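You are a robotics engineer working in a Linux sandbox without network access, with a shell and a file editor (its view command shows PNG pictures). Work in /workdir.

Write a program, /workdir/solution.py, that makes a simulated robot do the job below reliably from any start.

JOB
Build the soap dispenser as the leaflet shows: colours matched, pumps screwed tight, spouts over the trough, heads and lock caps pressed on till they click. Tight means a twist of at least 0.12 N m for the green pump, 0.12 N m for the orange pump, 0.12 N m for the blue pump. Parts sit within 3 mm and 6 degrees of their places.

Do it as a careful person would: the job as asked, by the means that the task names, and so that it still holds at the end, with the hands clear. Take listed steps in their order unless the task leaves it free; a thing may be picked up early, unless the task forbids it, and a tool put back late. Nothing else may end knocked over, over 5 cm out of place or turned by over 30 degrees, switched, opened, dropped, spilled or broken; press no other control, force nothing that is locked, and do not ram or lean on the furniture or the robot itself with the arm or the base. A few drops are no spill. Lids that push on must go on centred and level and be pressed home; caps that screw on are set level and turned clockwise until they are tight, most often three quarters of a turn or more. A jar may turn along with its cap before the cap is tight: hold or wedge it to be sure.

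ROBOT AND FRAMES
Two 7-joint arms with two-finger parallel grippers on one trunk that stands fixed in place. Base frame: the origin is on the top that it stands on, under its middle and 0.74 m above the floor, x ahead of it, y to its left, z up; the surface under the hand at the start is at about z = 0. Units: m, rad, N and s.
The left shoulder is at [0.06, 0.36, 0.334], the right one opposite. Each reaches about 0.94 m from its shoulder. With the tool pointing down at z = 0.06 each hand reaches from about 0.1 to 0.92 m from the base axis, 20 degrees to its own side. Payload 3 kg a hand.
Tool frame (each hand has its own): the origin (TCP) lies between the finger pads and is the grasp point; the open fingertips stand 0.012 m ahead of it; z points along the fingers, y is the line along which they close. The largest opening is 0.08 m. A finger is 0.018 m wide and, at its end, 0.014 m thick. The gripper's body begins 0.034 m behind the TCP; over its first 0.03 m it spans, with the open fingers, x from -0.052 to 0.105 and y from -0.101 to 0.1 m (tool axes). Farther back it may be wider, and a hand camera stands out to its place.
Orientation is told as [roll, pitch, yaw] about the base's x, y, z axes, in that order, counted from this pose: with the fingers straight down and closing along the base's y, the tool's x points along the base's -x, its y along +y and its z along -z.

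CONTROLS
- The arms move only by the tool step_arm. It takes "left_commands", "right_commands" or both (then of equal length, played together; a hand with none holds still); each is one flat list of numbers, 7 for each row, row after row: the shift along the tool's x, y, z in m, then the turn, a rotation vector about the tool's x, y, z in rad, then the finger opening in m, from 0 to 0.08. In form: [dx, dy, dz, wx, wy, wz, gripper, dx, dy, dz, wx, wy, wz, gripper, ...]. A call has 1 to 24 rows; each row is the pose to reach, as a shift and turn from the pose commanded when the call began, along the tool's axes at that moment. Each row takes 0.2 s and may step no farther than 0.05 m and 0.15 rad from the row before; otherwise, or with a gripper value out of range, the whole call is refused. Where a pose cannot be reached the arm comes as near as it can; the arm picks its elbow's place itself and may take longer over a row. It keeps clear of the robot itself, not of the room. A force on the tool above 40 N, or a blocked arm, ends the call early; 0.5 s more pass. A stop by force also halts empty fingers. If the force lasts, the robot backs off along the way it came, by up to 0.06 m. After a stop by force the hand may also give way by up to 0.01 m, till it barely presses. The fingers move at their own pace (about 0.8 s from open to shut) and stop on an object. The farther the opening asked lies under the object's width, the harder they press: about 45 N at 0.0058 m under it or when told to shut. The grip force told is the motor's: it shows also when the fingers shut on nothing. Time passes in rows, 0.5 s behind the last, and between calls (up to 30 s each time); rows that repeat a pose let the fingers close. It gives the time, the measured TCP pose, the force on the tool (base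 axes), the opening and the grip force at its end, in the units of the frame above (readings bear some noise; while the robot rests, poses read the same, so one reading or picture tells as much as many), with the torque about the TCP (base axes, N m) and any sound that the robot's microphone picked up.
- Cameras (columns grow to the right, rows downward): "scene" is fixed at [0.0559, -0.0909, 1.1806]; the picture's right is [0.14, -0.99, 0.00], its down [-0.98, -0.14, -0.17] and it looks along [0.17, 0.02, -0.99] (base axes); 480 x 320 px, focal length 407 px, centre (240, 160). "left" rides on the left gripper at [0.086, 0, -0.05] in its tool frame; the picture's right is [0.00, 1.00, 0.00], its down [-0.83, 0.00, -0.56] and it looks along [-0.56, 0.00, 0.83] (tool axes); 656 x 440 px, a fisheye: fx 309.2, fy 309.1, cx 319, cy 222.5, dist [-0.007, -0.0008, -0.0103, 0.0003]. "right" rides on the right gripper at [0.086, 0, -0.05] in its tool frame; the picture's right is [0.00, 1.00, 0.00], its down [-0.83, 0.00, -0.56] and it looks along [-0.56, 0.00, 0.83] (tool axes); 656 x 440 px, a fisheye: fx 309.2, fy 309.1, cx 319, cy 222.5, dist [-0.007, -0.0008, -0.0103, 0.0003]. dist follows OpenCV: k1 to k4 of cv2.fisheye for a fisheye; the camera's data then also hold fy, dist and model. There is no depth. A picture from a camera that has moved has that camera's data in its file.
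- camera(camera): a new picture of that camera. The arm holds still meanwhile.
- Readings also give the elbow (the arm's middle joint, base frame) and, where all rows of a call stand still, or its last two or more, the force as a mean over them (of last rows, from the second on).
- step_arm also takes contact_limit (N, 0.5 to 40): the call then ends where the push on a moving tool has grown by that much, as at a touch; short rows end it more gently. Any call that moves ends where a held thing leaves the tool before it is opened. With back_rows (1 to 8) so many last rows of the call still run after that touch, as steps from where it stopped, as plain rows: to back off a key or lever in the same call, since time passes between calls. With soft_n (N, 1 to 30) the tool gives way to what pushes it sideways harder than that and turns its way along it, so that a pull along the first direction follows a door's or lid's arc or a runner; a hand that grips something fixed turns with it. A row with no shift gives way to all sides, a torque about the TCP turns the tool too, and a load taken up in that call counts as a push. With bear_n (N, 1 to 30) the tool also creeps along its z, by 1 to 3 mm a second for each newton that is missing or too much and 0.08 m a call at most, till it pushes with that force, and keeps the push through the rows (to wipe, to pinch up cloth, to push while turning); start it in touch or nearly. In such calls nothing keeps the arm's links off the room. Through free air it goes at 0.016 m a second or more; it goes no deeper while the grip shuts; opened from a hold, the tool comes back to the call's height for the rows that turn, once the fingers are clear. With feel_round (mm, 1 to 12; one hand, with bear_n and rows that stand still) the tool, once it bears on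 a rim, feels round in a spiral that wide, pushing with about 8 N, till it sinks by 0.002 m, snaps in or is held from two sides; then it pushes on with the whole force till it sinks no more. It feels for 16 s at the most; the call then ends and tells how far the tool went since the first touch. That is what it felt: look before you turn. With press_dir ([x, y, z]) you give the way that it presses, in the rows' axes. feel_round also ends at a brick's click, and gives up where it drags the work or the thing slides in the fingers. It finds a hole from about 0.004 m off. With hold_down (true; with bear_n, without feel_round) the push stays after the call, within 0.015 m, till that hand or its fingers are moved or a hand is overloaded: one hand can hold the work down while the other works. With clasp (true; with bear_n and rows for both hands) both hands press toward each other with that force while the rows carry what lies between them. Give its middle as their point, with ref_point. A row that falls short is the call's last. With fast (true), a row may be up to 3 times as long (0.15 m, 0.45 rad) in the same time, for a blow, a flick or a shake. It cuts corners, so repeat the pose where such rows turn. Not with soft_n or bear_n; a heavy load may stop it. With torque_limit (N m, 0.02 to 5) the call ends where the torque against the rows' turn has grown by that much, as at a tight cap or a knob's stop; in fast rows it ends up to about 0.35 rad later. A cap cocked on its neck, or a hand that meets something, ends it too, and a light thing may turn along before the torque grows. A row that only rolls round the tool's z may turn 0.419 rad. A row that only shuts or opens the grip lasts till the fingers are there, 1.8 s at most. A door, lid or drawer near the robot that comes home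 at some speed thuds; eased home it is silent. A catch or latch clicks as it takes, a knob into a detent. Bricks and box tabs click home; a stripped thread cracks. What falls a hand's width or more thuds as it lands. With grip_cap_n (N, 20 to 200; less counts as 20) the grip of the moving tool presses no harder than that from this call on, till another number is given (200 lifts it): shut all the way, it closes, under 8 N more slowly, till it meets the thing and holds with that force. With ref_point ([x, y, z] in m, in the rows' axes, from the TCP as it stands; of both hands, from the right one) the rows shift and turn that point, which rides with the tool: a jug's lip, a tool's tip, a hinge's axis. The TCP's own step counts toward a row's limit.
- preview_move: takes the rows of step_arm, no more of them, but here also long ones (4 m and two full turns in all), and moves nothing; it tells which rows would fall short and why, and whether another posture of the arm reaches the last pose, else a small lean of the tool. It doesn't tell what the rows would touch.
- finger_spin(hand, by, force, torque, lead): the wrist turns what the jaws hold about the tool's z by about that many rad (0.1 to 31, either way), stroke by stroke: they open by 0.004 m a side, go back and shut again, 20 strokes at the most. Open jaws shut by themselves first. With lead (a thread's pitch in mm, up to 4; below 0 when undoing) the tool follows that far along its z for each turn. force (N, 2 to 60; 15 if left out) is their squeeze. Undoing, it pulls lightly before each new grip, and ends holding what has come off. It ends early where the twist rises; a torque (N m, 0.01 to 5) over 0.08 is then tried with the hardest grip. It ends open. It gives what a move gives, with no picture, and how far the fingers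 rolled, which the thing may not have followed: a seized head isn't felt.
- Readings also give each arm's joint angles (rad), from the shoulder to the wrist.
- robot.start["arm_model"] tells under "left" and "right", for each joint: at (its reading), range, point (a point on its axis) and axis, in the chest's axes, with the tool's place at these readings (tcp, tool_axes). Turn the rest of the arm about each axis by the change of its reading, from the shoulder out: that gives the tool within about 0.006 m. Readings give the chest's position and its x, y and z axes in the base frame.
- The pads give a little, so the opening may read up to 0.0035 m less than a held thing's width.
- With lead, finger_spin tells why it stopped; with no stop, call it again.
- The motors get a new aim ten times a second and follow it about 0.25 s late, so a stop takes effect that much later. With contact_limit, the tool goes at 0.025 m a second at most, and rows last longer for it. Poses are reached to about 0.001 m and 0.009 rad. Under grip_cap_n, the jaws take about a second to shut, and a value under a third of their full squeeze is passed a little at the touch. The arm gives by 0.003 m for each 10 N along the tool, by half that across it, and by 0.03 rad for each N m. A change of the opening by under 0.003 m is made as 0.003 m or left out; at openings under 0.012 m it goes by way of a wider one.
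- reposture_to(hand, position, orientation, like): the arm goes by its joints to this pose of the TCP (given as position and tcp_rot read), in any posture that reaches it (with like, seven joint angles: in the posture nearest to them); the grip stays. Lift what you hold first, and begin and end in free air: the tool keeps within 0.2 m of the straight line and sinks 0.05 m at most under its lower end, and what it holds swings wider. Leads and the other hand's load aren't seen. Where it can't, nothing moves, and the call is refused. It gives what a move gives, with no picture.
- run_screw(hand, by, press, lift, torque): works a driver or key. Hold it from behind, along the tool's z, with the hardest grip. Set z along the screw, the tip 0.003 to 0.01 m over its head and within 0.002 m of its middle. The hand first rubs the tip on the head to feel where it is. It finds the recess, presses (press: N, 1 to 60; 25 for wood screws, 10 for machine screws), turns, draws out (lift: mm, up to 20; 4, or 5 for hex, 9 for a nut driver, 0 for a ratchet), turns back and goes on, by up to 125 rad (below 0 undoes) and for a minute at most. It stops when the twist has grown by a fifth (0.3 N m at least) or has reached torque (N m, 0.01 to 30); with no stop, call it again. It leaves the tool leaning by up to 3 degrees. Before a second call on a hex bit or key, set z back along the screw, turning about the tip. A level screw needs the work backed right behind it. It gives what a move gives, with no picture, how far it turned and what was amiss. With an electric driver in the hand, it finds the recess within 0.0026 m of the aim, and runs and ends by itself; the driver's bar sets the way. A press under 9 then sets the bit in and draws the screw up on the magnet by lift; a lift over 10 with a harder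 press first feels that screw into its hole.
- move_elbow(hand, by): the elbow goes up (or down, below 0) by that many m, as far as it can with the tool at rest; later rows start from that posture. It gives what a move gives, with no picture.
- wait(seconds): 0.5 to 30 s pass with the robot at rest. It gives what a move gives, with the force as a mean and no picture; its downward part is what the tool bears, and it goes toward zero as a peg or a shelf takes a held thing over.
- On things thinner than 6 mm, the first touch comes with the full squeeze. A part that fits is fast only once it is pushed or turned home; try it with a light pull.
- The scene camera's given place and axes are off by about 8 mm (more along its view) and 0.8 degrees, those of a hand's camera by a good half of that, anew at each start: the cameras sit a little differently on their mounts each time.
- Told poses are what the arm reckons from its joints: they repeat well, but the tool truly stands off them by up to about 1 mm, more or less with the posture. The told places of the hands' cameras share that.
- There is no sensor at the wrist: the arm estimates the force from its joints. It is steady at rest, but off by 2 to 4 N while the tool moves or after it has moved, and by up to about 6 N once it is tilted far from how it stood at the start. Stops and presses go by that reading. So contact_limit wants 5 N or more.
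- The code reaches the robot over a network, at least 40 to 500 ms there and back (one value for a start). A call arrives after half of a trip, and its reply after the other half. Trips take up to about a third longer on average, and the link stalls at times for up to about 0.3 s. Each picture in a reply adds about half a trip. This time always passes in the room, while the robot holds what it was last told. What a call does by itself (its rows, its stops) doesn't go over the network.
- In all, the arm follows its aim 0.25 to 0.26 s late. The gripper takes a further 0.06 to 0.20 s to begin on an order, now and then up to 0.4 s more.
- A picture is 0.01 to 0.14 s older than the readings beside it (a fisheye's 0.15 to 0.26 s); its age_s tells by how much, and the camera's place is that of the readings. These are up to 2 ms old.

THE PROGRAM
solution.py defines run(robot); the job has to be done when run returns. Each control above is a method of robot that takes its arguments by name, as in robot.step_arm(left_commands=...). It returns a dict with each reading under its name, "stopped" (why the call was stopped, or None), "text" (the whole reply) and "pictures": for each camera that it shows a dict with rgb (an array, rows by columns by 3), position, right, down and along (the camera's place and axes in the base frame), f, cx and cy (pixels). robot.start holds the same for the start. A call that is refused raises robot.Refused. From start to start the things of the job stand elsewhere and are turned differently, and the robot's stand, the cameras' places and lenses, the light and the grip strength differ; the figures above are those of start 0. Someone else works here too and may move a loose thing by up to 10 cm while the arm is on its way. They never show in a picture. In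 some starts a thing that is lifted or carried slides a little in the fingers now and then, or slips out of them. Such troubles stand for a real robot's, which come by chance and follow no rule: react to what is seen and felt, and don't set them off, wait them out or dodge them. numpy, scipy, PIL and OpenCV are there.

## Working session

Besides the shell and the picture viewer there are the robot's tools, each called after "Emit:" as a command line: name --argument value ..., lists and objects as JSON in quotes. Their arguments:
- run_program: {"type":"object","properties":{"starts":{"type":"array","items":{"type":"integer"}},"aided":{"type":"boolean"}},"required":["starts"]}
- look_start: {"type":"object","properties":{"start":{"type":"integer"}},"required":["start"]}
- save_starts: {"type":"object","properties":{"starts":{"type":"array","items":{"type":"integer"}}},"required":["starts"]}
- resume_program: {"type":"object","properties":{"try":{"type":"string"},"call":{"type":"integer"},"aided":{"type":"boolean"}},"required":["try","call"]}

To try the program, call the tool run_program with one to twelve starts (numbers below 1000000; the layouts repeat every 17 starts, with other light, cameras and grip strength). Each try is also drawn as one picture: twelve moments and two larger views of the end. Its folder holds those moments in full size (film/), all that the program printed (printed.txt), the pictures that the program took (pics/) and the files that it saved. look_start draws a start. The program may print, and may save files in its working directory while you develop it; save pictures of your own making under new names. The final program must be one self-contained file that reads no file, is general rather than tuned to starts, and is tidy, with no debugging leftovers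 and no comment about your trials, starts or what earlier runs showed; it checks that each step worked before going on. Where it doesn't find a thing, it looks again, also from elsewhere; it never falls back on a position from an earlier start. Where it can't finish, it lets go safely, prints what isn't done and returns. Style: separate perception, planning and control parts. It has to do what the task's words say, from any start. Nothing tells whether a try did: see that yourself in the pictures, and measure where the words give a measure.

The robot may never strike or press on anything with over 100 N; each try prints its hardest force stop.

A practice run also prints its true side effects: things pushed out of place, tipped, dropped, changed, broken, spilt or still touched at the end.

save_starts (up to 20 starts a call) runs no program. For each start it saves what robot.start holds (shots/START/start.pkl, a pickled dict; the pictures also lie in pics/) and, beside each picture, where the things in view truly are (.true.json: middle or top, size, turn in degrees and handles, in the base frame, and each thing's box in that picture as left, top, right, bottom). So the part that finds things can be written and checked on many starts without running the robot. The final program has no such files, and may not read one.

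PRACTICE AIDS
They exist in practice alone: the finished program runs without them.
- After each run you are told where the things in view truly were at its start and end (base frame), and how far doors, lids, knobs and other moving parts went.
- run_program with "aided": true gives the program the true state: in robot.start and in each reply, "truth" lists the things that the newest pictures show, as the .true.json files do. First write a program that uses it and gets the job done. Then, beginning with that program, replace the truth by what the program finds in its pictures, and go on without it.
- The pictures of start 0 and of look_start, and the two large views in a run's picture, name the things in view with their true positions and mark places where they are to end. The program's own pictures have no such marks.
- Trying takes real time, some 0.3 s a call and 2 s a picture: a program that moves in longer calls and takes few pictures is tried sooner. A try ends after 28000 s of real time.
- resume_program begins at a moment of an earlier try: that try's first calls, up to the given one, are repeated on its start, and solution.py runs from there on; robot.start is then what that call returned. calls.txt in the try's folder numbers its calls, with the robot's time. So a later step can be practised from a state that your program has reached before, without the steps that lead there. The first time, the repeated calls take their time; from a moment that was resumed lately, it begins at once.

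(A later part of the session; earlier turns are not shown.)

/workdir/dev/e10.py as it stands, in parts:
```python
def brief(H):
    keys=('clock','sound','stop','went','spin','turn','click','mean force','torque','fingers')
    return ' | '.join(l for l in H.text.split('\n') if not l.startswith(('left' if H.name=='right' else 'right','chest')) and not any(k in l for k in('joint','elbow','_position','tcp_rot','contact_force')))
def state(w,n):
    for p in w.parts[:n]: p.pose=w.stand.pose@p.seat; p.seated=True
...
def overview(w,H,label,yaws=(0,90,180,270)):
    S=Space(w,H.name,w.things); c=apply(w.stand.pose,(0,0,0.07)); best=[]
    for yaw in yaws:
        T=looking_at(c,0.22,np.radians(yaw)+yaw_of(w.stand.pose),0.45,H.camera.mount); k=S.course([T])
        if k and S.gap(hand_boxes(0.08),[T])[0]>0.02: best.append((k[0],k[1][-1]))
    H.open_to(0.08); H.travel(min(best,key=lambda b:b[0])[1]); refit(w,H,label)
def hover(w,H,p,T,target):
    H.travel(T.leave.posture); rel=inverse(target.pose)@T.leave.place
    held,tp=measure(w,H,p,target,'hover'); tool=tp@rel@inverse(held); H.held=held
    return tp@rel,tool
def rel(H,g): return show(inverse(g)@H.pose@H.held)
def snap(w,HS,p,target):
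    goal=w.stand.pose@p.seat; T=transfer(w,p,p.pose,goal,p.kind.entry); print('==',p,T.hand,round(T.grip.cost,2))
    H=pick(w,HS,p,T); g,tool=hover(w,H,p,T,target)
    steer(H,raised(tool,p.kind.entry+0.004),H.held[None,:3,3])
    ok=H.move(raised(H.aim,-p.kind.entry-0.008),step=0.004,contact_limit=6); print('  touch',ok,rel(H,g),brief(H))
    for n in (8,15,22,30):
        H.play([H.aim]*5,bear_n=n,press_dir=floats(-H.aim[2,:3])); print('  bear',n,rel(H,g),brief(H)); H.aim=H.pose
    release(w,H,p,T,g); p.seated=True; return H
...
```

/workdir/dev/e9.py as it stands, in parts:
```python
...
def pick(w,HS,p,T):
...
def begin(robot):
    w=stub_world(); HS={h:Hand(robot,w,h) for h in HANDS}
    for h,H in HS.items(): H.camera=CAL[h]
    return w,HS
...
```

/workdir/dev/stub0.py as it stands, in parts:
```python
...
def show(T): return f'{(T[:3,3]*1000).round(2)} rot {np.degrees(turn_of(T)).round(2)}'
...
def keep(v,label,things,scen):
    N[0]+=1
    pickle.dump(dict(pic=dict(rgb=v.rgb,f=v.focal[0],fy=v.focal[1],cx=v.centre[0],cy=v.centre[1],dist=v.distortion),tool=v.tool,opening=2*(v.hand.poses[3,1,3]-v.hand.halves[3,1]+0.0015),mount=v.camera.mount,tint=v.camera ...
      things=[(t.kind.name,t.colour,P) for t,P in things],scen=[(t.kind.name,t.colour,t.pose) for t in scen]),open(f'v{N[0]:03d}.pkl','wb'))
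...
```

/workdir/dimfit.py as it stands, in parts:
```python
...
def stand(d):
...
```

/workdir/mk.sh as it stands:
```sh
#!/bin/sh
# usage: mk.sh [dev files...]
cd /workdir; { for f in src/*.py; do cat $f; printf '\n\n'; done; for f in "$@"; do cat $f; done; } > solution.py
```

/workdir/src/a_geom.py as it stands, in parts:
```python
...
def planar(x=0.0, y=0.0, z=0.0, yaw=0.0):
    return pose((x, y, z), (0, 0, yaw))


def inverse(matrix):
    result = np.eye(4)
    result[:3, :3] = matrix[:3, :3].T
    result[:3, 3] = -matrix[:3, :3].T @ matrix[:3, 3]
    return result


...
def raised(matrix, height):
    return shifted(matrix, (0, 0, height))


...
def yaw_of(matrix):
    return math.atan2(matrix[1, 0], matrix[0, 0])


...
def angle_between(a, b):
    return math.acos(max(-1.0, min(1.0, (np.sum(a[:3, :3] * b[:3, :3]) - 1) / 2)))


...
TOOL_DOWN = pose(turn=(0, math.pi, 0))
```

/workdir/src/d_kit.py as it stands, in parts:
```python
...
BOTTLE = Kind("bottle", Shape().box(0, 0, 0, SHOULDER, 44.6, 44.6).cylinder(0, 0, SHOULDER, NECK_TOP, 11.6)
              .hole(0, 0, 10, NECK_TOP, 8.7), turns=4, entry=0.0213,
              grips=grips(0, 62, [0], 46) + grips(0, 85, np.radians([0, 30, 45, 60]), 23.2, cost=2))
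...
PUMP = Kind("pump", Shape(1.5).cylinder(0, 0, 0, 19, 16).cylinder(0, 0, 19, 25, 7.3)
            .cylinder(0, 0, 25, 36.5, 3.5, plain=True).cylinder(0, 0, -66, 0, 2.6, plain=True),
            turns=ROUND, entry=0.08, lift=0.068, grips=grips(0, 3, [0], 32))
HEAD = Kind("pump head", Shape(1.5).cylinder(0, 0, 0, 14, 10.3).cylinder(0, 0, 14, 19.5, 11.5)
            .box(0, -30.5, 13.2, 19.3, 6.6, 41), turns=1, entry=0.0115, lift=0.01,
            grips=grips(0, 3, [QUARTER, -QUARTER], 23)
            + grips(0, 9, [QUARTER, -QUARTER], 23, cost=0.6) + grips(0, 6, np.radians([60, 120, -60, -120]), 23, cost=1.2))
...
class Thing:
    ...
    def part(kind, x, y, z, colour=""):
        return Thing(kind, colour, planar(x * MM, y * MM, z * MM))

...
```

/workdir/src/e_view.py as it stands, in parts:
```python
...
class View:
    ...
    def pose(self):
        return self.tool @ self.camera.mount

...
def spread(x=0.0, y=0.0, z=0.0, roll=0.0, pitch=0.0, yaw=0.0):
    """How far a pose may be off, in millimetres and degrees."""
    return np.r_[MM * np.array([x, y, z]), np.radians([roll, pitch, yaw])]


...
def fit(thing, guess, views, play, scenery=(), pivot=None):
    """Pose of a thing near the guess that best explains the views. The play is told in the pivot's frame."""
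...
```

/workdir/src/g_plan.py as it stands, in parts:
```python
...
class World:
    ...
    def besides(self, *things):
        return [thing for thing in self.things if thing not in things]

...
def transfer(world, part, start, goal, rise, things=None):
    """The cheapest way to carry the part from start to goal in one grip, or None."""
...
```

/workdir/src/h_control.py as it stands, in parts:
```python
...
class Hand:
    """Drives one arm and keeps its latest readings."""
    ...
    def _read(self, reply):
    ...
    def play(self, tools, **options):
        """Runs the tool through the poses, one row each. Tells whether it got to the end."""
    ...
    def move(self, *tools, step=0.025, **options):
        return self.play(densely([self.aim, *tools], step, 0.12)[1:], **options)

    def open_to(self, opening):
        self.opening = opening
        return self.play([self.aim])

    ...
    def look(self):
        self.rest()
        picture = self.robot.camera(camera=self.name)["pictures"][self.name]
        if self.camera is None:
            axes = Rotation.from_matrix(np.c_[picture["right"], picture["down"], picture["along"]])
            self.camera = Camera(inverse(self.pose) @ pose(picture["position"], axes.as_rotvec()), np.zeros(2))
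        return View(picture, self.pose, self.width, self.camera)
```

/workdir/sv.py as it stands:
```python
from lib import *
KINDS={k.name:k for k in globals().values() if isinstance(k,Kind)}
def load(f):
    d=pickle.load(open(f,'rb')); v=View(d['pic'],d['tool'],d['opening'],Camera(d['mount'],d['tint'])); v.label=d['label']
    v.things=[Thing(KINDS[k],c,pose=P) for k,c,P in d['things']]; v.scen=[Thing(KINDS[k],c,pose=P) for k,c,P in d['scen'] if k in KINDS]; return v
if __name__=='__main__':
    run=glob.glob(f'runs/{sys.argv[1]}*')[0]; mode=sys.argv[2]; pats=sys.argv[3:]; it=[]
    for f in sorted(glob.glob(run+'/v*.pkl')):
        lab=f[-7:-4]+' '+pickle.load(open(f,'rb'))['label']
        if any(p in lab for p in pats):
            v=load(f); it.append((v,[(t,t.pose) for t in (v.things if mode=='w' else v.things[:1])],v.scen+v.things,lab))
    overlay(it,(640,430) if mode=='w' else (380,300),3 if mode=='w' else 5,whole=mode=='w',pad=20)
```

View /workdir/pics/a.png

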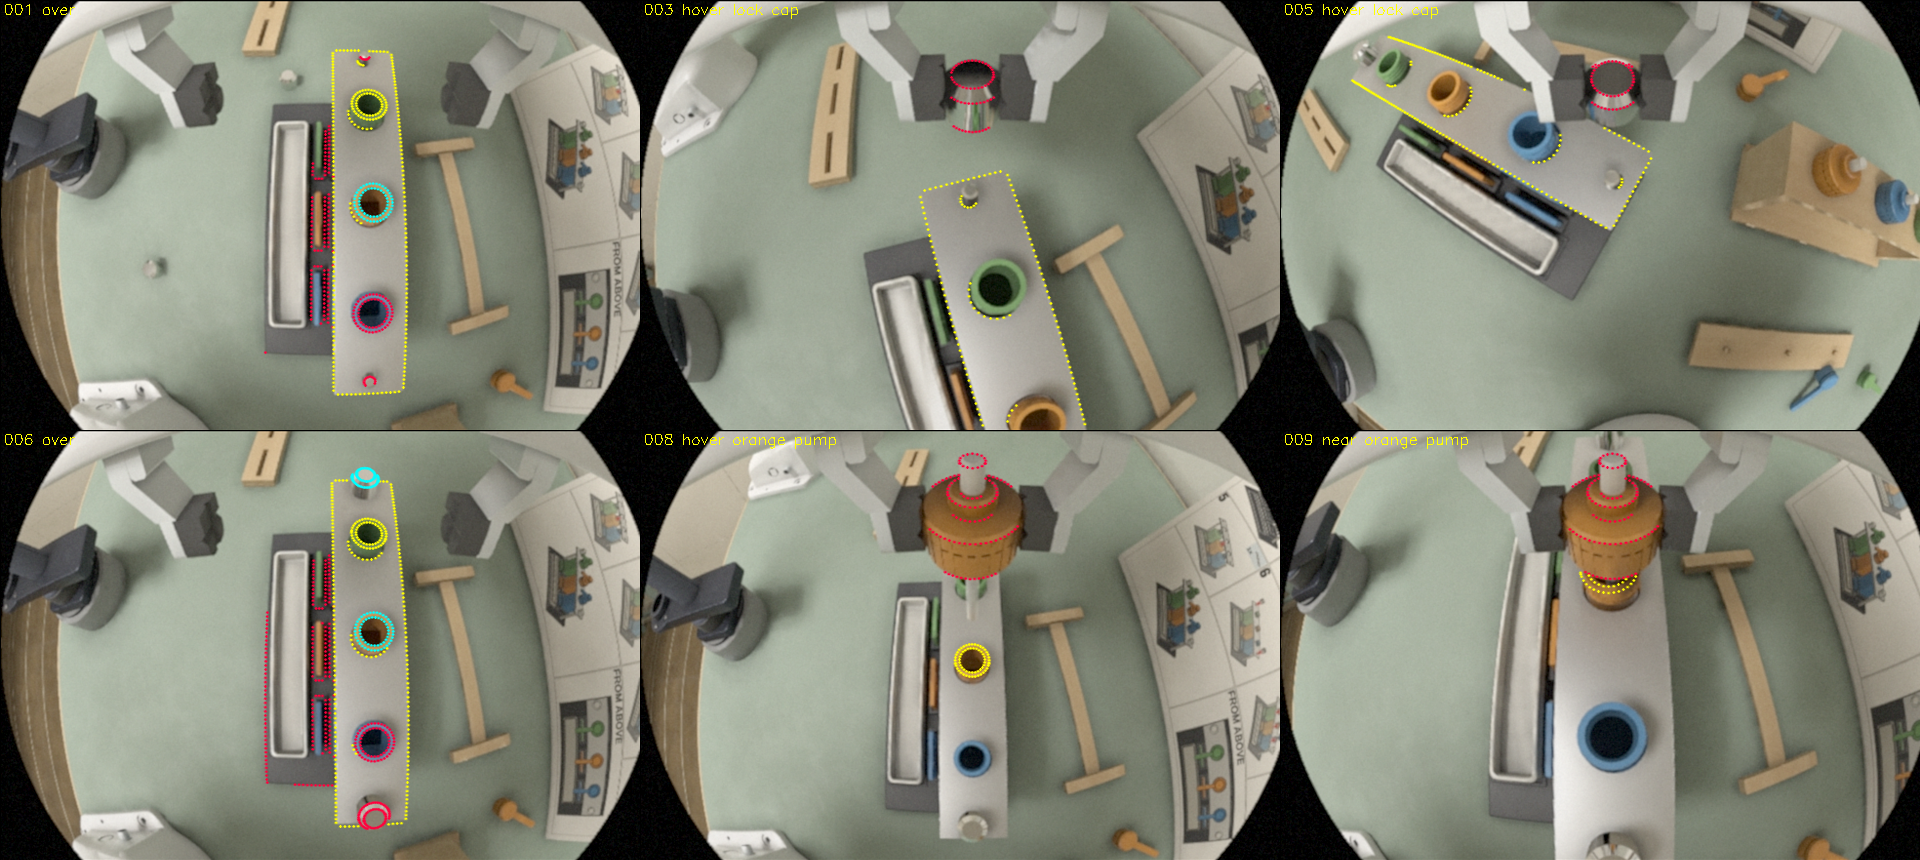

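```bash
cd /workdir && tail -2 runs/013_start0/calls.txt; cat > dev/e11.py <<'E'
def spin(H,**k):
    r=H.robot.finger_spin(hand=H.name,**k); H._read(r); H.aim=H.pose; H.opening=H.width
    print('  spin',k,show(H.pose@TOOL_DOWN),brief(H)); print({k:v for k,v in r.items() if not k.startswith(('left','right','chest','text','pictures'))})
def run(robot):
    w,HS=begin(robot); w.stand.pose=planar(0.2851,-0.114,0,np.radians(-97.5)); state(w,10); H=HS['right']
    print({k:v for k,v in robot.start.items() if not k.startswith(('left','right','chest','text','pictures','arm_model'))})
    p=w.part(PUMP,'orange'); p.pose=raised(w.stand.pose@p.seat,0.0076); p.seated=True
    H.open_to(0.045); H.move(raised(H.aim,0.04))
    tool=p.pose@planar(z=0.017)@TOOL_DOWN
    tool=min([tool,tool@planar(yaw=math.pi)],key=lambda t:angle_between(t,H.aim))
    H.move(raised(tool,0.04)); v=H.look(); f=fit(p,p.pose,[v],spread(1,1,2,2,2,0),w.besides(p)); print(show(inverse(p.pose)@f.pose),f.support); keep(v,'loose',[(p,f.pose)],w.besides(p))
    H.open_to(0.04); H.move(tool,contact_limit=8); print(H.text)
    spin(H,by=1.5,lead=3,force=20)
    spin(H,by=3,lead=3,force=20)
    spin(H,by=12,lead=3,force=20,torque=0.2)
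    H.open_to(0.05); H.move(raised(H.aim,0.04)); v=H.look(); f=fit(p,raised(p.pose,-0.004),[v],spread(1,1,3,2,2,0),w.besides(p)); print(show(inverse(p.pose)@f.pose),f.support); keep(v,'tight',[(p,f.pose)],w.besides(p))
E
./mk.sh dev/stub0.py dev/e9.py dev/e10.py dev/e11.py
```

```text
340 423.4 s step_arm
341 425.1 s step_arm
```

Emit:
resume_program --try "013_start0" --call 341

```text
start 0: the program ran to its end; ended at 510 s after 14 calls; force stops 0; side effects: none; picture: runs/014_start0/film.png
truly, at the start (base frame, m): dispenser stand middle [0.287, -0.115, 0.054], turned -98.0 degrees; green square bottle middle [0.342, 0.374, 0.051], turned -97.0 degrees; green name plate middle [0.235, 0.123, 0.022], turned -103.0 degrees; orange square bottle middle [0.157, 0.097, 0.051], turned 57.0 degrees; orange name plate middle [0.251, 0.191, 0.022], turned -103.0 degrees; blue square bottle middle [0.544, 0.278, 0.051], turned 27.0 degrees; blue name plate middle [0.267, 0.259, 0.022], turned -103.0 degrees; lock bar middle [0.42, -0.141, 0.015], turned -87.0 degrees; drip trough middle [0.419, 0.169, 0.009], turned -95.0 degrees; green pump middle [0.377, -0.501, 0.076], turned -84.0 degrees; green pump head middle [0.209, -0.626, 0.01], turned -15.0 degrees; orange pump middle [0.362, -0.362, 0.076], turned -84.0 degrees; orange pump head middle [0.466, -0.326, 0.01], turned 48.0 degrees; blue pump middle [0.369, -0.431, 0.076], turned -84.0 degrees; blue pump head middle [0.193, -0.505, 0.009], turned -110.0 degrees; lock cap middle [0.261, 0.046, 0.01], turned 110.0 degrees
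truly, at the end (base frame, m): dispenser stand middle [0.285, -0.114, 0.054], turned -97.0 degrees; green square bottle middle [0.32, -0.053, 0.061], turned -97.0 degrees; green name plate middle [0.284, -0.049, 0.026], turned 82.0 degrees; orange square bottle middle [0.312, -0.118, 0.061], turned -6.0 degrees; orange name plate middle [0.276, -0.113, 0.026], turned -97.0 degrees; blue square bottle middle [0.303, -0.183, 0.061], turned -97.0 degrees; blue name plate middle [0.267, -0.179, 0.026], turned 83.0 degrees; lock bar middle [0.311, -0.118, 0.095], turned -97.0 degrees; drip trough middle [0.249, -0.109, 0.019], turned -97.0 degrees; green pump middle [0.377, -0.501, 0.076], turned -84.0 degrees; green pump head middle [0.209, -0.626, 0.01], turned -15.0 degrees; orange pump middle [0.312, -0.118, 0.086], turned -14.0 degrees; orange pump head middle [0.466, -0.326, 0.01], turned 48.0 degrees; blue pump middle [0.369, -0.431, 0.076], turned -84.0 degrees; blue pump head middle [0.193, -0.505, 0.009], turned -110.0 degrees; lock cap middle [0.326, -0.006, 0.108], turned 89.0 degrees
right hand)': "the force on the tool changed by as much as was asked; the commanded pose now lies on the row's line, as far along as the tool got"}
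[ 0.18  0.48 -0.53] rot [ 0.4  -0.51  0.  ] 0.631578947368421
clock: 432.9
left_position: [0.381, 0.36, 0.6552]
left_tcp_rot: [0.0, 0.002, 0.002]
left_contact_force: [0.2, 0.1, 1.0]
left_torque: [0.02, 0.04, -0.12]
left_gripper_width: 0.08
left_gripper_force: 0.0
left_joint angles: [0.0, -0.55, 0.0, 1.751, 0.0, 1.943, 0.002]
left_elbow: [-0.0351, 0.36, 0.6471]
right_position: [0.3112, -0.1178, 0.1234]
right_tcp_rot: [-0.004, 0.004, 1.436]
right_contact_force: [-0.3, -0.9, 1.9]
right_torque: [0.14, 0.03, 0.07]
right_gripper_width: 0.0397
right_gripper_force: 0.0
right_joint angles: [0.508, -0.126, 0.284, 2.887, 0.08, 0.375, -0.721]
right_elbow: [0.0831, -0.321, 0.6569]
right joints allow a turn about the tool's z of: [3.491, -2.967]
chest position: [0.0002, -0.0001, 0.3342]
chest axes: [[1.0, 0.0, 0.0], [0.0, 1.0, 0.0], [0.0, 0.0, 1.0]]
stops so far: 2, the hardest at 40 N
  spin {'by': 1.5, 'lead': 3, 'force': 20} [ 311.4 -117.6  122.7] rot [-0.11  0.18 -3.61] clock: 440.4 | right_mean force: [-0.16, -0.74, 4.21] | right_torque: [0.08, 0.04, 0.05] | right_gripper_width: 0.0482 | right_gripper_force: 0.1 | stops so far: 2, the hardest at 40 N | fingers rolled: 1.501 | strokes: 2
{'stopped': None, 'clock': 440.4, 'stops so far': '2, the hardest at 40 N', 'fingers rolled': 1.501, 'strokes': 2}
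  spin {'by': 3, 'lead': 3, 'force': 20} [ 311.7 -117.2  121.6] rot [ -0.    -0.   -55.81] clock: 457.8 | right_mean force: [0.87, -0.13, 2.02] | right_torque: [-0.06, 0.19, 0.04] | right_gripper_width: 0.0483 | right_gripper_force: 0.0 | stops so far: 2, the hardest at 40 N | fingers rolled: 3.002 | strokes: 2
{'stopped': None, 'clock': 457.8, 'stops so far': '2, the hardest at 40 N', 'fingers rolled': 3.002, 'strokes': 2}
  spin {'by': 12, 'lead': 3, 'force': 20, 'torque': 0.2} [ 311.3 -117.7  116.1] rot [ 0.45  0.53 78.09] clock: 506.5 | right_mean force: [0.82, 0.21, 1.0] | right_torque: [0.11, 0.0, 0.08] | right_gripper_width: 0.0485 | right_gripper_force: 0.0 | stops so far: 2, the hardest at 40 N | fingers rolled: 7.871 | strokes: 5 | stopped: the twist at the wrist rose to the torque asked for
{'stopped': 'the twist at the wrist rose to the torque asked for', 'clock': 506.5, 'stops so far': '2, the hardest at 40 N', 'fingers rolled': 7.871, 'strokes': 5}
[-0.69  0.08 -6.65] rot [ 0.15  0.02 -0.  ] 0.6714285714285714
```

```bash
cd /workdir && tail -1 runs/014_start0/calls.txt; cat > dev/e12.py <<'E'
def tq(H): return f"yaw {np.degrees(yaw_of(H.pose@TOOL_DOWN)):.1f} z {H.pose[2,3]*1000:.1f} Tz {H.torque[2]:.2f} Fz {H.force[2]:.1f} w {H.width} {H.heard} {H.stopped or ''}"[:110]
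_r=Hand._read
def _read2(s,r): _r(s,r); s.heard=r.get('heard','')
Hand._read=_read2
def screw(w,H,p):
    centre=p.pose@planar(z=0.016)@TOOL_DOWN
    centre=min([centre,centre@planar(yaw=math.pi)],key=lambda t:angle_between(t,H.aim))
    H.move(raised(centre,0.04)); H.open_to(0.04); half=0.9; sunk=0; lead=0.0032/2/math.pi
    for k in range(12):
        H.move(centre@planar(z=sunk,yaw=-half),contact_limit=8 if k==0 else 20); H.opening=0; H.play([H.aim]); a=tq(H)
        ok=H.play([centre@planar(z=sunk+lead*t,yaw=t-half) for t in np.linspace(0,2*half,13)[1:]],torque_limit=0.2); b=tq(H); H.open_to(0.04); print(k,a,'|',b,'|',tq(H)); sunk+=2*half*lead
        if not ok: break
    H.move(raised(H.aim,0.04))
def run(robot):
    w,HS=begin(robot); w.stand.pose=planar(0.2851,-0.114,0,np.radians(-97.5)); state(w,10); H=HS['right']
    p=w.part(PUMP,'orange'); p.pose=raised(w.stand.pose@p.seat,0.001); p.seated=True
    p=w.part(PUMP,'green'); b=w.part(BOTTLE,'green')
    goal=w.stand.pose@p.seat; T=transfer(w,p,p.pose,goal,p.kind.entry); print('==',p,T.hand,round(T.grip.cost,2))
    H=pick(w,HS,p,T); g,tool=hover(w,H,p,T,b)
    H.move(raised(tool,p.kind.entry+0.004)); H.move(raised(tool,0.02),step=0.01,contact_limit=6)
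    ok=H.move(raised(H.aim,-0.025),step=0.004,contact_limit=6); print('  touch',ok,rel(H,g))
    p.pose=raised(g,0.0075); H.open_to(0.04); H.part=None; H.move(raised(H.aim,0.04)); p.seated=True
    screw(w,H,p); p.pose=raised(g,0.001)
    overview(w,H,'over')
    for c in ('orange','green'):
        h=w.part(HEAD,c); h.seat=raised(h.seat,0.001); snap(w,HS,h,w.part(PUMP,c))
    overview(w,HS['right'],'over')
E
./mk.sh dev/stub0.py dev/e9.py dev/e10.py dev/e12.py
```

```text
355 509.5 s camera
```

Emit:
resume_program --try "014_start0" --call 355

```text
start 0: the program ran to its end; ended at 686 s after 108 calls; force stops 0; side effects: none; picture: runs/015_start0/film.png
truly, at the start (base frame, m): dispenser stand middle [0.287, -0.115, 0.054], turned -98.0 degrees; green square bottle middle [0.342, 0.374, 0.051], turned -97.0 degrees; green name plate middle [0.235, 0.123, 0.022], turned -103.0 degrees; orange square bottle middle [0.157, 0.097, 0.051], turned 57.0 degrees; orange name plate middle [0.251, 0.191, 0.022], turned -103.0 degrees; blue square bottle middle [0.544, 0.278, 0.051], turned 27.0 degrees; blue name plate middle [0.267, 0.259, 0.022], turned -103.0 degrees; lock bar middle [0.42, -0.141, 0.015], turned -87.0 degrees; drip trough middle [0.419, 0.169, 0.009], turned -95.0 degrees; green pump middle [0.377, -0.501, 0.076], turned -84.0 degrees; green pump head middle [0.209, -0.626, 0.01], turned -15.0 degrees; orange pump middle [0.362, -0.362, 0.076], turned -84.0 degrees; orange pump head middle [0.466, -0.326, 0.01], turned 48.0 degrees; blue pump middle [0.369, -0.431, 0.076], turned -84.0 degrees; blue pump head middle [0.193, -0.505, 0.009], turned -110.0 degrees; lock cap middle [0.261, 0.046, 0.01], turned 110.0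 degrees
truly, at the end (base frame, m): dispenser stand middle [0.285, -0.114, 0.054], turned -97.0 degrees; green square bottle middle [0.321, -0.052, 0.061], turned -97.0 degrees; green name plate middle [0.284, -0.049, 0.026], turned 82.0 degrees; orange square bottle middle [0.312, -0.117, 0.061], turned -7.0 degrees; orange name plate middle [0.276, -0.113, 0.026], turned -97.0 degrees; blue square bottle middle [0.303, -0.183, 0.061], turned -97.0 degrees; blue name plate middle [0.267, -0.179, 0.026], turned 83.0 degrees; lock bar middle [0.312, -0.117, 0.095], turned -98.0 degrees; drip trough middle [0.249, -0.109, 0.019], turned -97.0 degrees; green pump middle [0.321, -0.052, 0.086], turned -48.0 degrees; green pump head middle [0.3, -0.049, 0.136], turned -97.0 degrees; orange pump middle [0.312, -0.117, 0.086], turned -15.0 degrees; orange pump head middle [0.292, -0.114, 0.136], turned -99.0 degrees; blue pump middle [0.369, -0.431, 0.076], turned -84.0 degrees; blue pump head middle [0.193, -0.505, 0.009], turned -110.0 degrees; lock cap middle [0.326, -0.006, 0.108], turned 89.0 degrees
ripper_force: 45.2 | heard: snap | stops so far: 2, the hardest at 40 N
== green pump head right 0.0
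  pre [ 0.58  1.71 -0.16] rot [ 0.    0.   -1.29] 0.69 155
  grip True 0.0226 [0.2 0.4 1.9] [ 0.07 -0.13  0.34] rot [ 0.23 -0.   -0.18]
  lifted None 0.0224 [ 1.1 -1.2  1.3]
  inhand [-0.49  0.34 -0.15] rot [ 0.07 -0.27 -0.23] 0.49 99
  target [-0.64  0.75 -0.18] rot [-0.03 -0.01  0.  ] 0.43 190
   steer [np.float64(0.21)]
  touch False [-0.09  0.01  6.63] rot [-0.18  0.17  0.29] clock: 671.2 | right_torque: [0.18, 0.03, 0.05] | right_gripper_width: 0.0224 | right_gripper_force: 45.0 | stops so far: 2, the hardest at 40 N | stopped in row 4 (right hand): the force on the tool changed by as much as was asked; the commanded pose now lies on the row's line, as far along as the tool got
  bear 8 [-0.63  0.29  6.43] rot [-0.01  0.17 -0.06] clock: 672.8 | right_mean force: [0.11, -2.11, 6.85] | right_torque: [0.1, 0.0, 0.08] | right_gripper_width: 0.0224 | right_gripper_force: 45.1 | stops so far: 2, the hardest at 40 N
  bear 15 [-0.78  0.6   3.03] rot [ 0.11  0.23 -0.06] clock: 674.4 | right_mean force: [-0.97, -1.47, 12.09] | right_torque: [0.13, 0.07, -0.01] | right_gripper_width: 0.0224 | right_gripper_force: 45.4 | stops so far: 2, the hardest at 40 N
  bear 22 [-1.49  0.89  1.83] rot [-0.    0.46 -0.05] clock: 676.0 | right_mean force: [-1.99, -1.93, 19.81] | right_torque: [0.18, 0.17, -0.05] | right_gripper_width: 0.0224 | right_gripper_force: 44.8 | heard: snap | stops so far: 2, the hardest at 40 N
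  bear 30 [-1.77  1.06  1.73] rot [-0.    0.69  0.  ] clock: 677.6 | right_mean force: [-2.95, -3.58, 29.37] | right_torque: [0.28, 0.2, 0.05] | right_gripper_width: 0.0224 | right_gripper_force: 44.6 | stops so far: 2, the hardest at 40 N
  stand [ 285.09 -114.08   -1.17] rot [  0.14  -0.16 -97.49] 0.78 247
     green bottle [-0.  0.  0.] rot [0. 0. 0.] 0.0 0
     orange bottle [0. 0. 0.] rot [0. 0. 0.] 0.0 0
     blue bottle [ 0.01 -0.   -0.26] rot [-0.01  0.01 -0.  ] 0.57 63
     lock bar [-1.51 -0.17  2.76] rot [ 0.14  0.13 -0.07] 0.94 265
     lock cap [-0.56 -0.16  1.33] rot [-0.02 -0.05 -0.  ] 0.85 126
     lock cap [0.29 0.25 1.04] rot [ 0.02  0.04 -0.  ] 0.87 123
     green pump [-1.1  -0.27  1.18] rot [  -0.08    0.04 -180.  ] 0.63 78
     orange pump [-0.45 -0.09  1.08] rot [ 0.03 -0.01  0.  ] 0.25 52
     green pump head [-0.57 -0.35  0.9 ] rot [-0.22 -0.13 -0.38] 0.76 180
     orange pump head [-0.42 -0.27  2.2 ] rot [-0.34 -0.15 -1.21] 0.64 184
```

```bash
cd /workdir && cut -c1-330 runs/015_start0/printed.txt | sed 's/right_//g; s/| stops so far: 2, the hardest at 40 N//' | head -38; python sv.py 015 w over "hover orange pump h" "hover green pump h" "pre orange pump h" "pre green pump h"
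```

```text
== green pump right 0.0
  pre [ 1.01  0.25 -0.16] rot [0. 0. 0.] 0.77 184
  grip True 0.0318 [ 1.4 -0.9  2.5] [-0.08 -0.55  0.24] rot [-0.   0.  -0.1]
  lifted None 0.0318 [ 0.6 -0.5  0.7]
  inhand [-0.34  0.13 -0.25] rot [-0.35 -0.29 -0.  ] 0.61 228
  target [-0.47 -0.48  0.07] rot [ 0.03 -0.04  0.  ] 0.57 69
  touch False [ 0.41 -0.3   7.38] rot [ 0.21 -0.21  0.24]
0 yaw 134.0 z 121.7 Tz 0.10 Fz 2.2 w 0.0302   | yaw 30.5 z 121.2 Tz 0.01 Fz 1.7 w 0.0302   | yaw 30.5 z 121.1 Tz 0.02 Fz 1.7 w 0.0402  
1 yaw 134.0 z 120.2 Tz 0.04 Fz 2.1 w 0.0306   | yaw 30.7 z 119.9 Tz -0.04 Fz 1.9 w 0.0306   | yaw 30.8 z 119.8 Tz -0.03 Fz 1.9 w 0.0406  
2 yaw 134.1 z 120.2 Tz 0.11 Fz 2.9 w 0.0309   | yaw 30.5 z 119.5 Tz 0.04 Fz 1.6 w 0.0309   | yaw 30.6 z 119.4 Tz 0.03 Fz 1.6 w 0.0398  
3 yaw 133.6 z 119.8 Tz 0.08 Fz 3.8 w 0.0307   | yaw 30.5 z 119.1 Tz -0.06 Fz 5.7 w 0.0307   | yaw 30.5 z 118.6 Tz -0.04 Fz 1.5 w 0.0398  
4 yaw 134.0 z 118.1 Tz 0.06 Fz 0.9 w 0.0302   | yaw 30.6 z 117.3 Tz -0.03 Fz 3.5 w 0.0302   | yaw 30.7 z 117.2 Tz -0.03 Fz 3.5 w 0.0403  
5 yaw 133.8 z 117.1 Tz 0.01 Fz 2.2 w 0.0307   | yaw 30.8 z 116.3 Tz 0.11 Fz 3.5 w 0.0307   | yaw 30.8 z 116.2 Tz 0.09 Fz 3.3 w 0.0406  
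6 yaw 133.8 z 116.1 Tz 0.02 Fz 1.6 w 0.031   | yaw 45.8 z 115.5 Tz 0.01 Fz 1.6 w 0.031  stopped in row 11 (right hand): the torque grew by the amount asked;  | yaw 45.8 z 115.5 Tz 0.03 Fz 1.4 w 0.0402  
  stand [ 285.22 -113.98   -1.23] rot [  0.13  -0.18 -97.54] 0.83 233
     green bottle [0. 0. 0.] rot [0. 0. 0.] 0.0 0
     orange bottle [0. 0. 0.] rot [0. 0. 0.] 0.0 0
     blue bottle [-0.03 -0.07 -0.21] rot [ 0.03 -0.01 -0.  ] 0.59 63
     lock bar [-1.13 -1.02  2.78] rot [ 0.16 -0.01  0.14] 0.89 286
     lock cap [-0.69 -0.22  1.02] rot [-0.05 -0.08 -0.  ] 0.86 141
     lock cap [0.32 0.12 0.93] rot [0.   0.05 0.  ] 0.86 123
     green pump [-0.85 -0.48 -0.06] rot [ -0.17  -0.04 180.  ] 0.7 181
     orange pump [-0.12 -0.09  1.45] rot [0.1  0.06 0.  ] 0.72 137
== orange pump head right 1.2
  pre [0.08 1.15 0.2 ] rot [0.   0.   0.71] 0.82 183
  grip True 0.0218 [ 0.  -0.8  2.2] [-0.47 -0.16 -0.2 ] rot [-0.  0. -0.]
  lifted None 0.0218 [ 2.  -2.1  1.6]
  inhand [0.21 0.03 0.07] rot [ 0.   -0.04 -0.01] 0.29 49
  target [ 0.26 -0.47  0.25] rot [ 0.    0.01 -0.  ] 0.07 190
   steer [np.float64(0.41), np.float64(0.24)]
  touch False [-0.24  0.35  8.38] rot [ 0.23 -0.14 -0.13] clock: 632.7 | torque: [0.14, 0.07, 0.04] | gripper_width: 0.0218 | gripper_force: 45.2  | stopped in row 4 (right hand): the force on the tool changed by as much as was asked; the commanded pose now lies on the row'
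  bear 8 [-0.68  1.02  7.48] rot [ 0.27  0.02 -0.13] clock: 634.3 | mean force: [-0.49, -1.66, 7.12] | torque: [0.25, -0.04, 0.13] | gripper_width: 0.0218 | gripper_force: 44.7 
  bear 15 [-1.11  1.1   7.38] rot [ 0.37  0.08 -0.13] clock: 635.9 | mean force: [-0.72, -2.3, 13.38] | torque: [0.2, -0.07, 0.13] | gripper_width: 0.0218 | gripper_force: 45.3 
  bear 22 [-1.54  1.67  5.98] rot [ 0.41  0.23 -0.13] clock: 637.5 | mean force: [-1.77, -2.74, 20.3] | torque: [0.06, 0.0, 0.01] | gripper_width: 0.0218 | gripper_force: 44.8 
  bear 30 [-1.87  2.14  1.18] rot [ 0.47  0.13 -0.25] clock: 639.1 | mean force: [-1.42, -4.21, 26.18] | torque: [-0.05, 0.11, 0.07] | gripper_width: 0.0218 | gripper_force: 45.2 | heard: snap 
== green pump head right 0.0
  pre [ 0.58  1.71 -0.16] rot [ 0.    0.   -1.29] 0.69 155
  grip True 0.0226 [0.2 0.4 1.9] [ 0.07 -0.13  0.34] rot [ 0.23 -0.   -0.18]
```

View /workdir/pics/a.png

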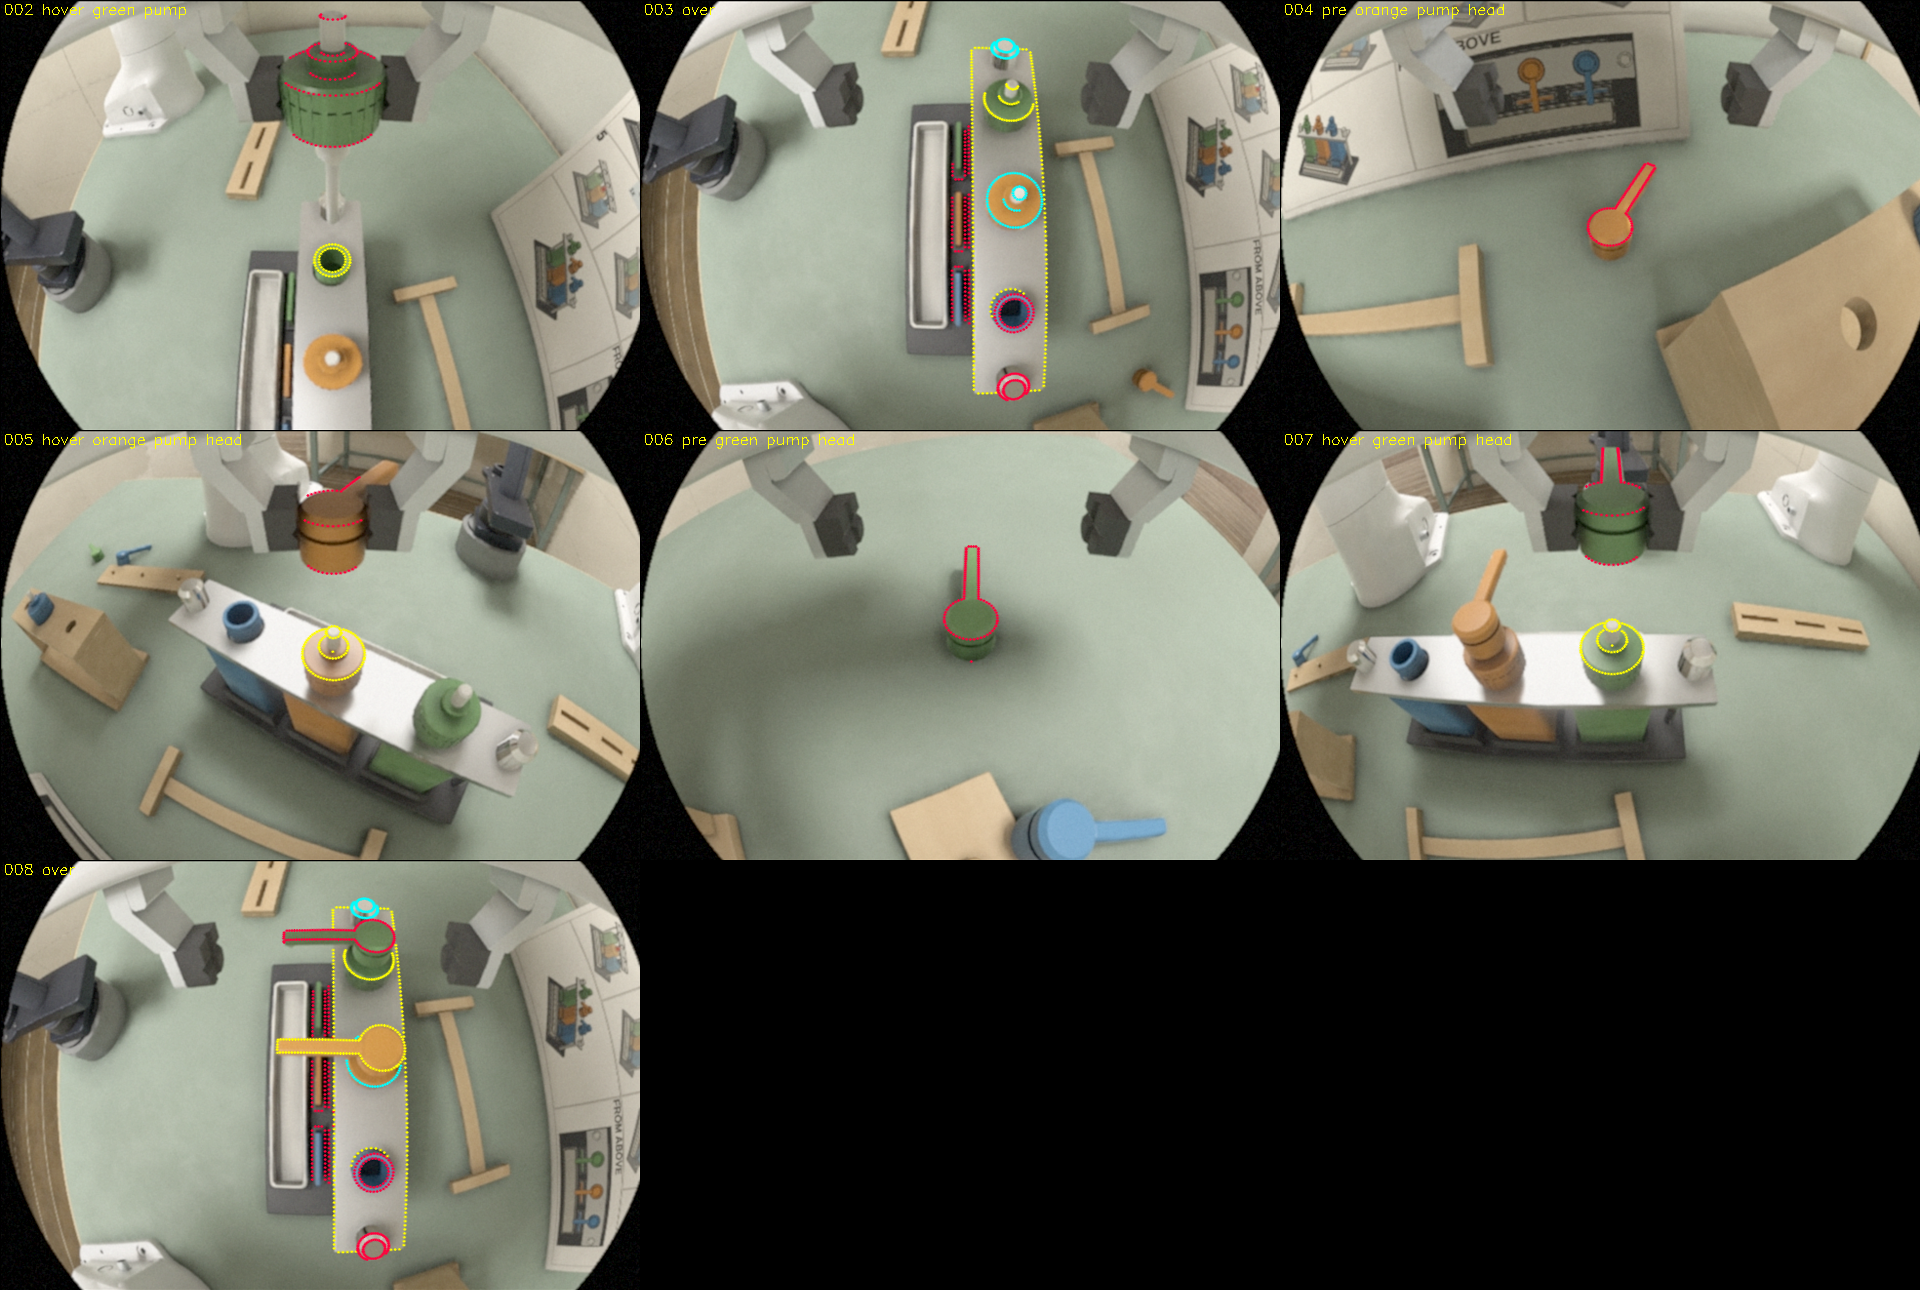

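```bash
cd /workdir && cat > dev/e13.py <<'E'
def run(robot):
    w,HS=begin(robot); w.stand.pose=planar(0.2851,-0.114,0,np.radians(-97.5)); state(w,10); H=HS['right']
    p=w.part(PUMP,'orange'); p.pose=raised(w.stand.pose@p.seat,0.001); p.seated=True
    c=p.pose@planar(z=0.016)@TOOL_DOWN
    c=min([c,c@planar(yaw=math.pi)],key=lambda t:angle_between(t,H.aim))@planar(yaw=-0.5)
    H.move(raised(c,0.04)); H.open_to(0.04); H.move(c,contact_limit=8); H.opening=0; H.play([H.aim]); print(tq(H))
    for k in range(1,26):
        H.play([c@planar(yaw=0.02*k)]); print(round(np.degrees(0.02*k),1),tq(H))
    H.open_to(0.04); print(tq(H))
E
./mk.sh dev/stub0.py dev/e9.py dev/e10.py dev/e12.py dev/e13.py
```

```text
(no output)
```

Emit:
resume_program --try "014_start0" --call 355

```text
start 0: the program ran to its end; ended at 537 s after 30 calls; force stops 0; side effects: none; picture: runs/016_start0/film.png
truly, at the start (base frame, m): dispenser stand middle [0.287, -0.115, 0.054], turned -98.0 degrees; green square bottle middle [0.342, 0.374, 0.051], turned -97.0 degrees; green name plate middle [0.235, 0.123, 0.022], turned -103.0 degrees; orange square bottle middle [0.157, 0.097, 0.051], turned 57.0 degrees; orange name plate middle [0.251, 0.191, 0.022], turned -103.0 degrees; blue square bottle middle [0.544, 0.278, 0.051], turned 27.0 degrees; blue name plate middle [0.267, 0.259, 0.022], turned -103.0 degrees; lock bar middle [0.42, -0.141, 0.015], turned -87.0 degrees; drip trough middle [0.419, 0.169, 0.009], turned -95.0 degrees; green pump middle [0.377, -0.501, 0.076], turned -84.0 degrees; green pump head middle [0.209, -0.626, 0.01], turned -15.0 degrees; orange pump middle [0.362, -0.362, 0.076], turned -84.0 degrees; orange pump head middle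 [0.466, -0.326, 0.01], turned 48.0 degrees; blue pump middle [0.369, -0.431, 0.076], turned -84.0 degrees; blue pump head middle [0.193, -0.505, 0.009], turned -110.0 degrees; lock cap middle [0.261, 0.046, 0.01], turned 110.0 degrees
truly, at the end (base frame, m): dispenser stand middle [0.285, -0.114, 0.054], turned -97.0 degrees; green square bottle middle [0.32, -0.053, 0.061], turned -97.0 degrees; green name plate middle [0.284, -0.049, 0.026], turned 82.0 degrees; orange square bottle middle [0.312, -0.118, 0.061], turned -9.0 degrees; orange name plate middle [0.276, -0.113, 0.026], turned -97.0 degrees; blue square bottle middle [0.303, -0.183, 0.061], turned -97.0 degrees; blue name plate middle [0.267, -0.179, 0.026], turned 83.0 degrees; lock bar middle [0.312, -0.118, 0.095], turned -98.0 degrees; drip trough middle [0.249, -0.109, 0.019], turned -97.0 degrees; green pump middle [0.377, -0.501, 0.076], turned -84.0 degrees; orange pump middle [0.312, -0.118, 0.086], turned -18.0 degrees; orange pump head middle [0.466, -0.326, 0.01], turned 48.0 degrees; blue pump middle [0.369, -0.431, 0.076], turned -84.0 degrees; blue pump head middle [0.193, -0.505, 0.009], turned -110.0 degrees; lock cap middle [0.326, -0.006, 0.108], turned 89.0 degrees; lock cap middle [0.297, -0.23, 0.108], turned -131.0 degrees
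yaw 111.1 z 115.8 Tz 0.08 Fz 1.6 w 0.0307  
1.1 yaw 110.1 z 115.8 Tz 0.13 Fz 1.5 w 0.0307  
2.3 yaw 109.1 z 115.7 Tz 0.02 Fz 1.6 w 0.0307  
3.4 yaw 107.9 z 115.7 Tz 0.08 Fz 2.1 w 0.0307  
4.6 yaw 107.0 z 115.7 Tz 0.20 Fz 1.5 w 0.0307  
5.7 yaw 106.1 z 115.7 Tz 0.57 Fz 1.3 w 0.0307  
6.9 yaw 105.0 z 116.0 Tz 0.58 Fz 1.1 w 0.0307  
8.0 yaw 103.9 z 116.0 Tz 0.67 Fz 1.4 w 0.0307  
9.2 yaw 102.7 z 116.1 Tz 0.61 Fz 1.4 w 0.0307  
10.3 yaw 101.7 z 116.1 Tz 0.60 Fz 1.7 w 0.0307  
11.5 yaw 100.5 z 116.1 Tz 0.48 Fz 2.1 w 0.0306  
12.6 yaw 99.5 z 116.0 Tz 0.58 Fz 2.1 w 0.0306  
13.8 yaw 98.6 z 116.1 Tz 0.64 Fz 1.7 w 0.0306  
14.9 yaw 97.2 z 116.1 Tz 0.64 Fz 1.8 w 0.0306  
16.0 yaw 96.1 z 116.1 Tz 0.52 Fz 2.5 w 0.0304  
17.2 yaw 95.0 z 116.0 Tz 0.56 Fz 2.6 w 0.0302  
18.3 yaw 93.8 z 116.0 Tz 0.56 Fz 2.1 w 0.0302  
19.5 yaw 92.7 z 116.1 Tz 0.56 Fz 1.8 w 0.0302  
20.6 yaw 91.1 z 116.1 Tz 0.37 Fz 2.3 w 0.0302  
21.8 yaw 90.4 z 116.1 Tz 0.54 Fz 2.0 w 0.0301  
22.9 yaw 89.2 z 116.1 Tz 0.60 Fz 2.0 w 0.0302  
24.1 yaw 88.4 z 116.1 Tz 0.70 Fz 2.9 w 0.0301  
25.2 yaw 87.2 z 116.1 Tz 0.93 Fz 2.5 w 0.0302  
26.4 yaw 86.2 z 116.1 Tz 1.00 Fz 2.3 w 0.0302  
27.5 yaw 85.4 z 116.1 Tz 1.02 Fz 2.3 w 0.0302  
28.6 yaw 83.9 z 116.1 Tz 0.95 Fz 2.4 w 0.0304  
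yaw 82.4 z 115.9 Tz 0.07 Fz 2.0 w 0.0403
```

```bash
cd /workdir
python ortho.py 0 1 4 5 7 12
```

```text
(716, 1929, 3)
```

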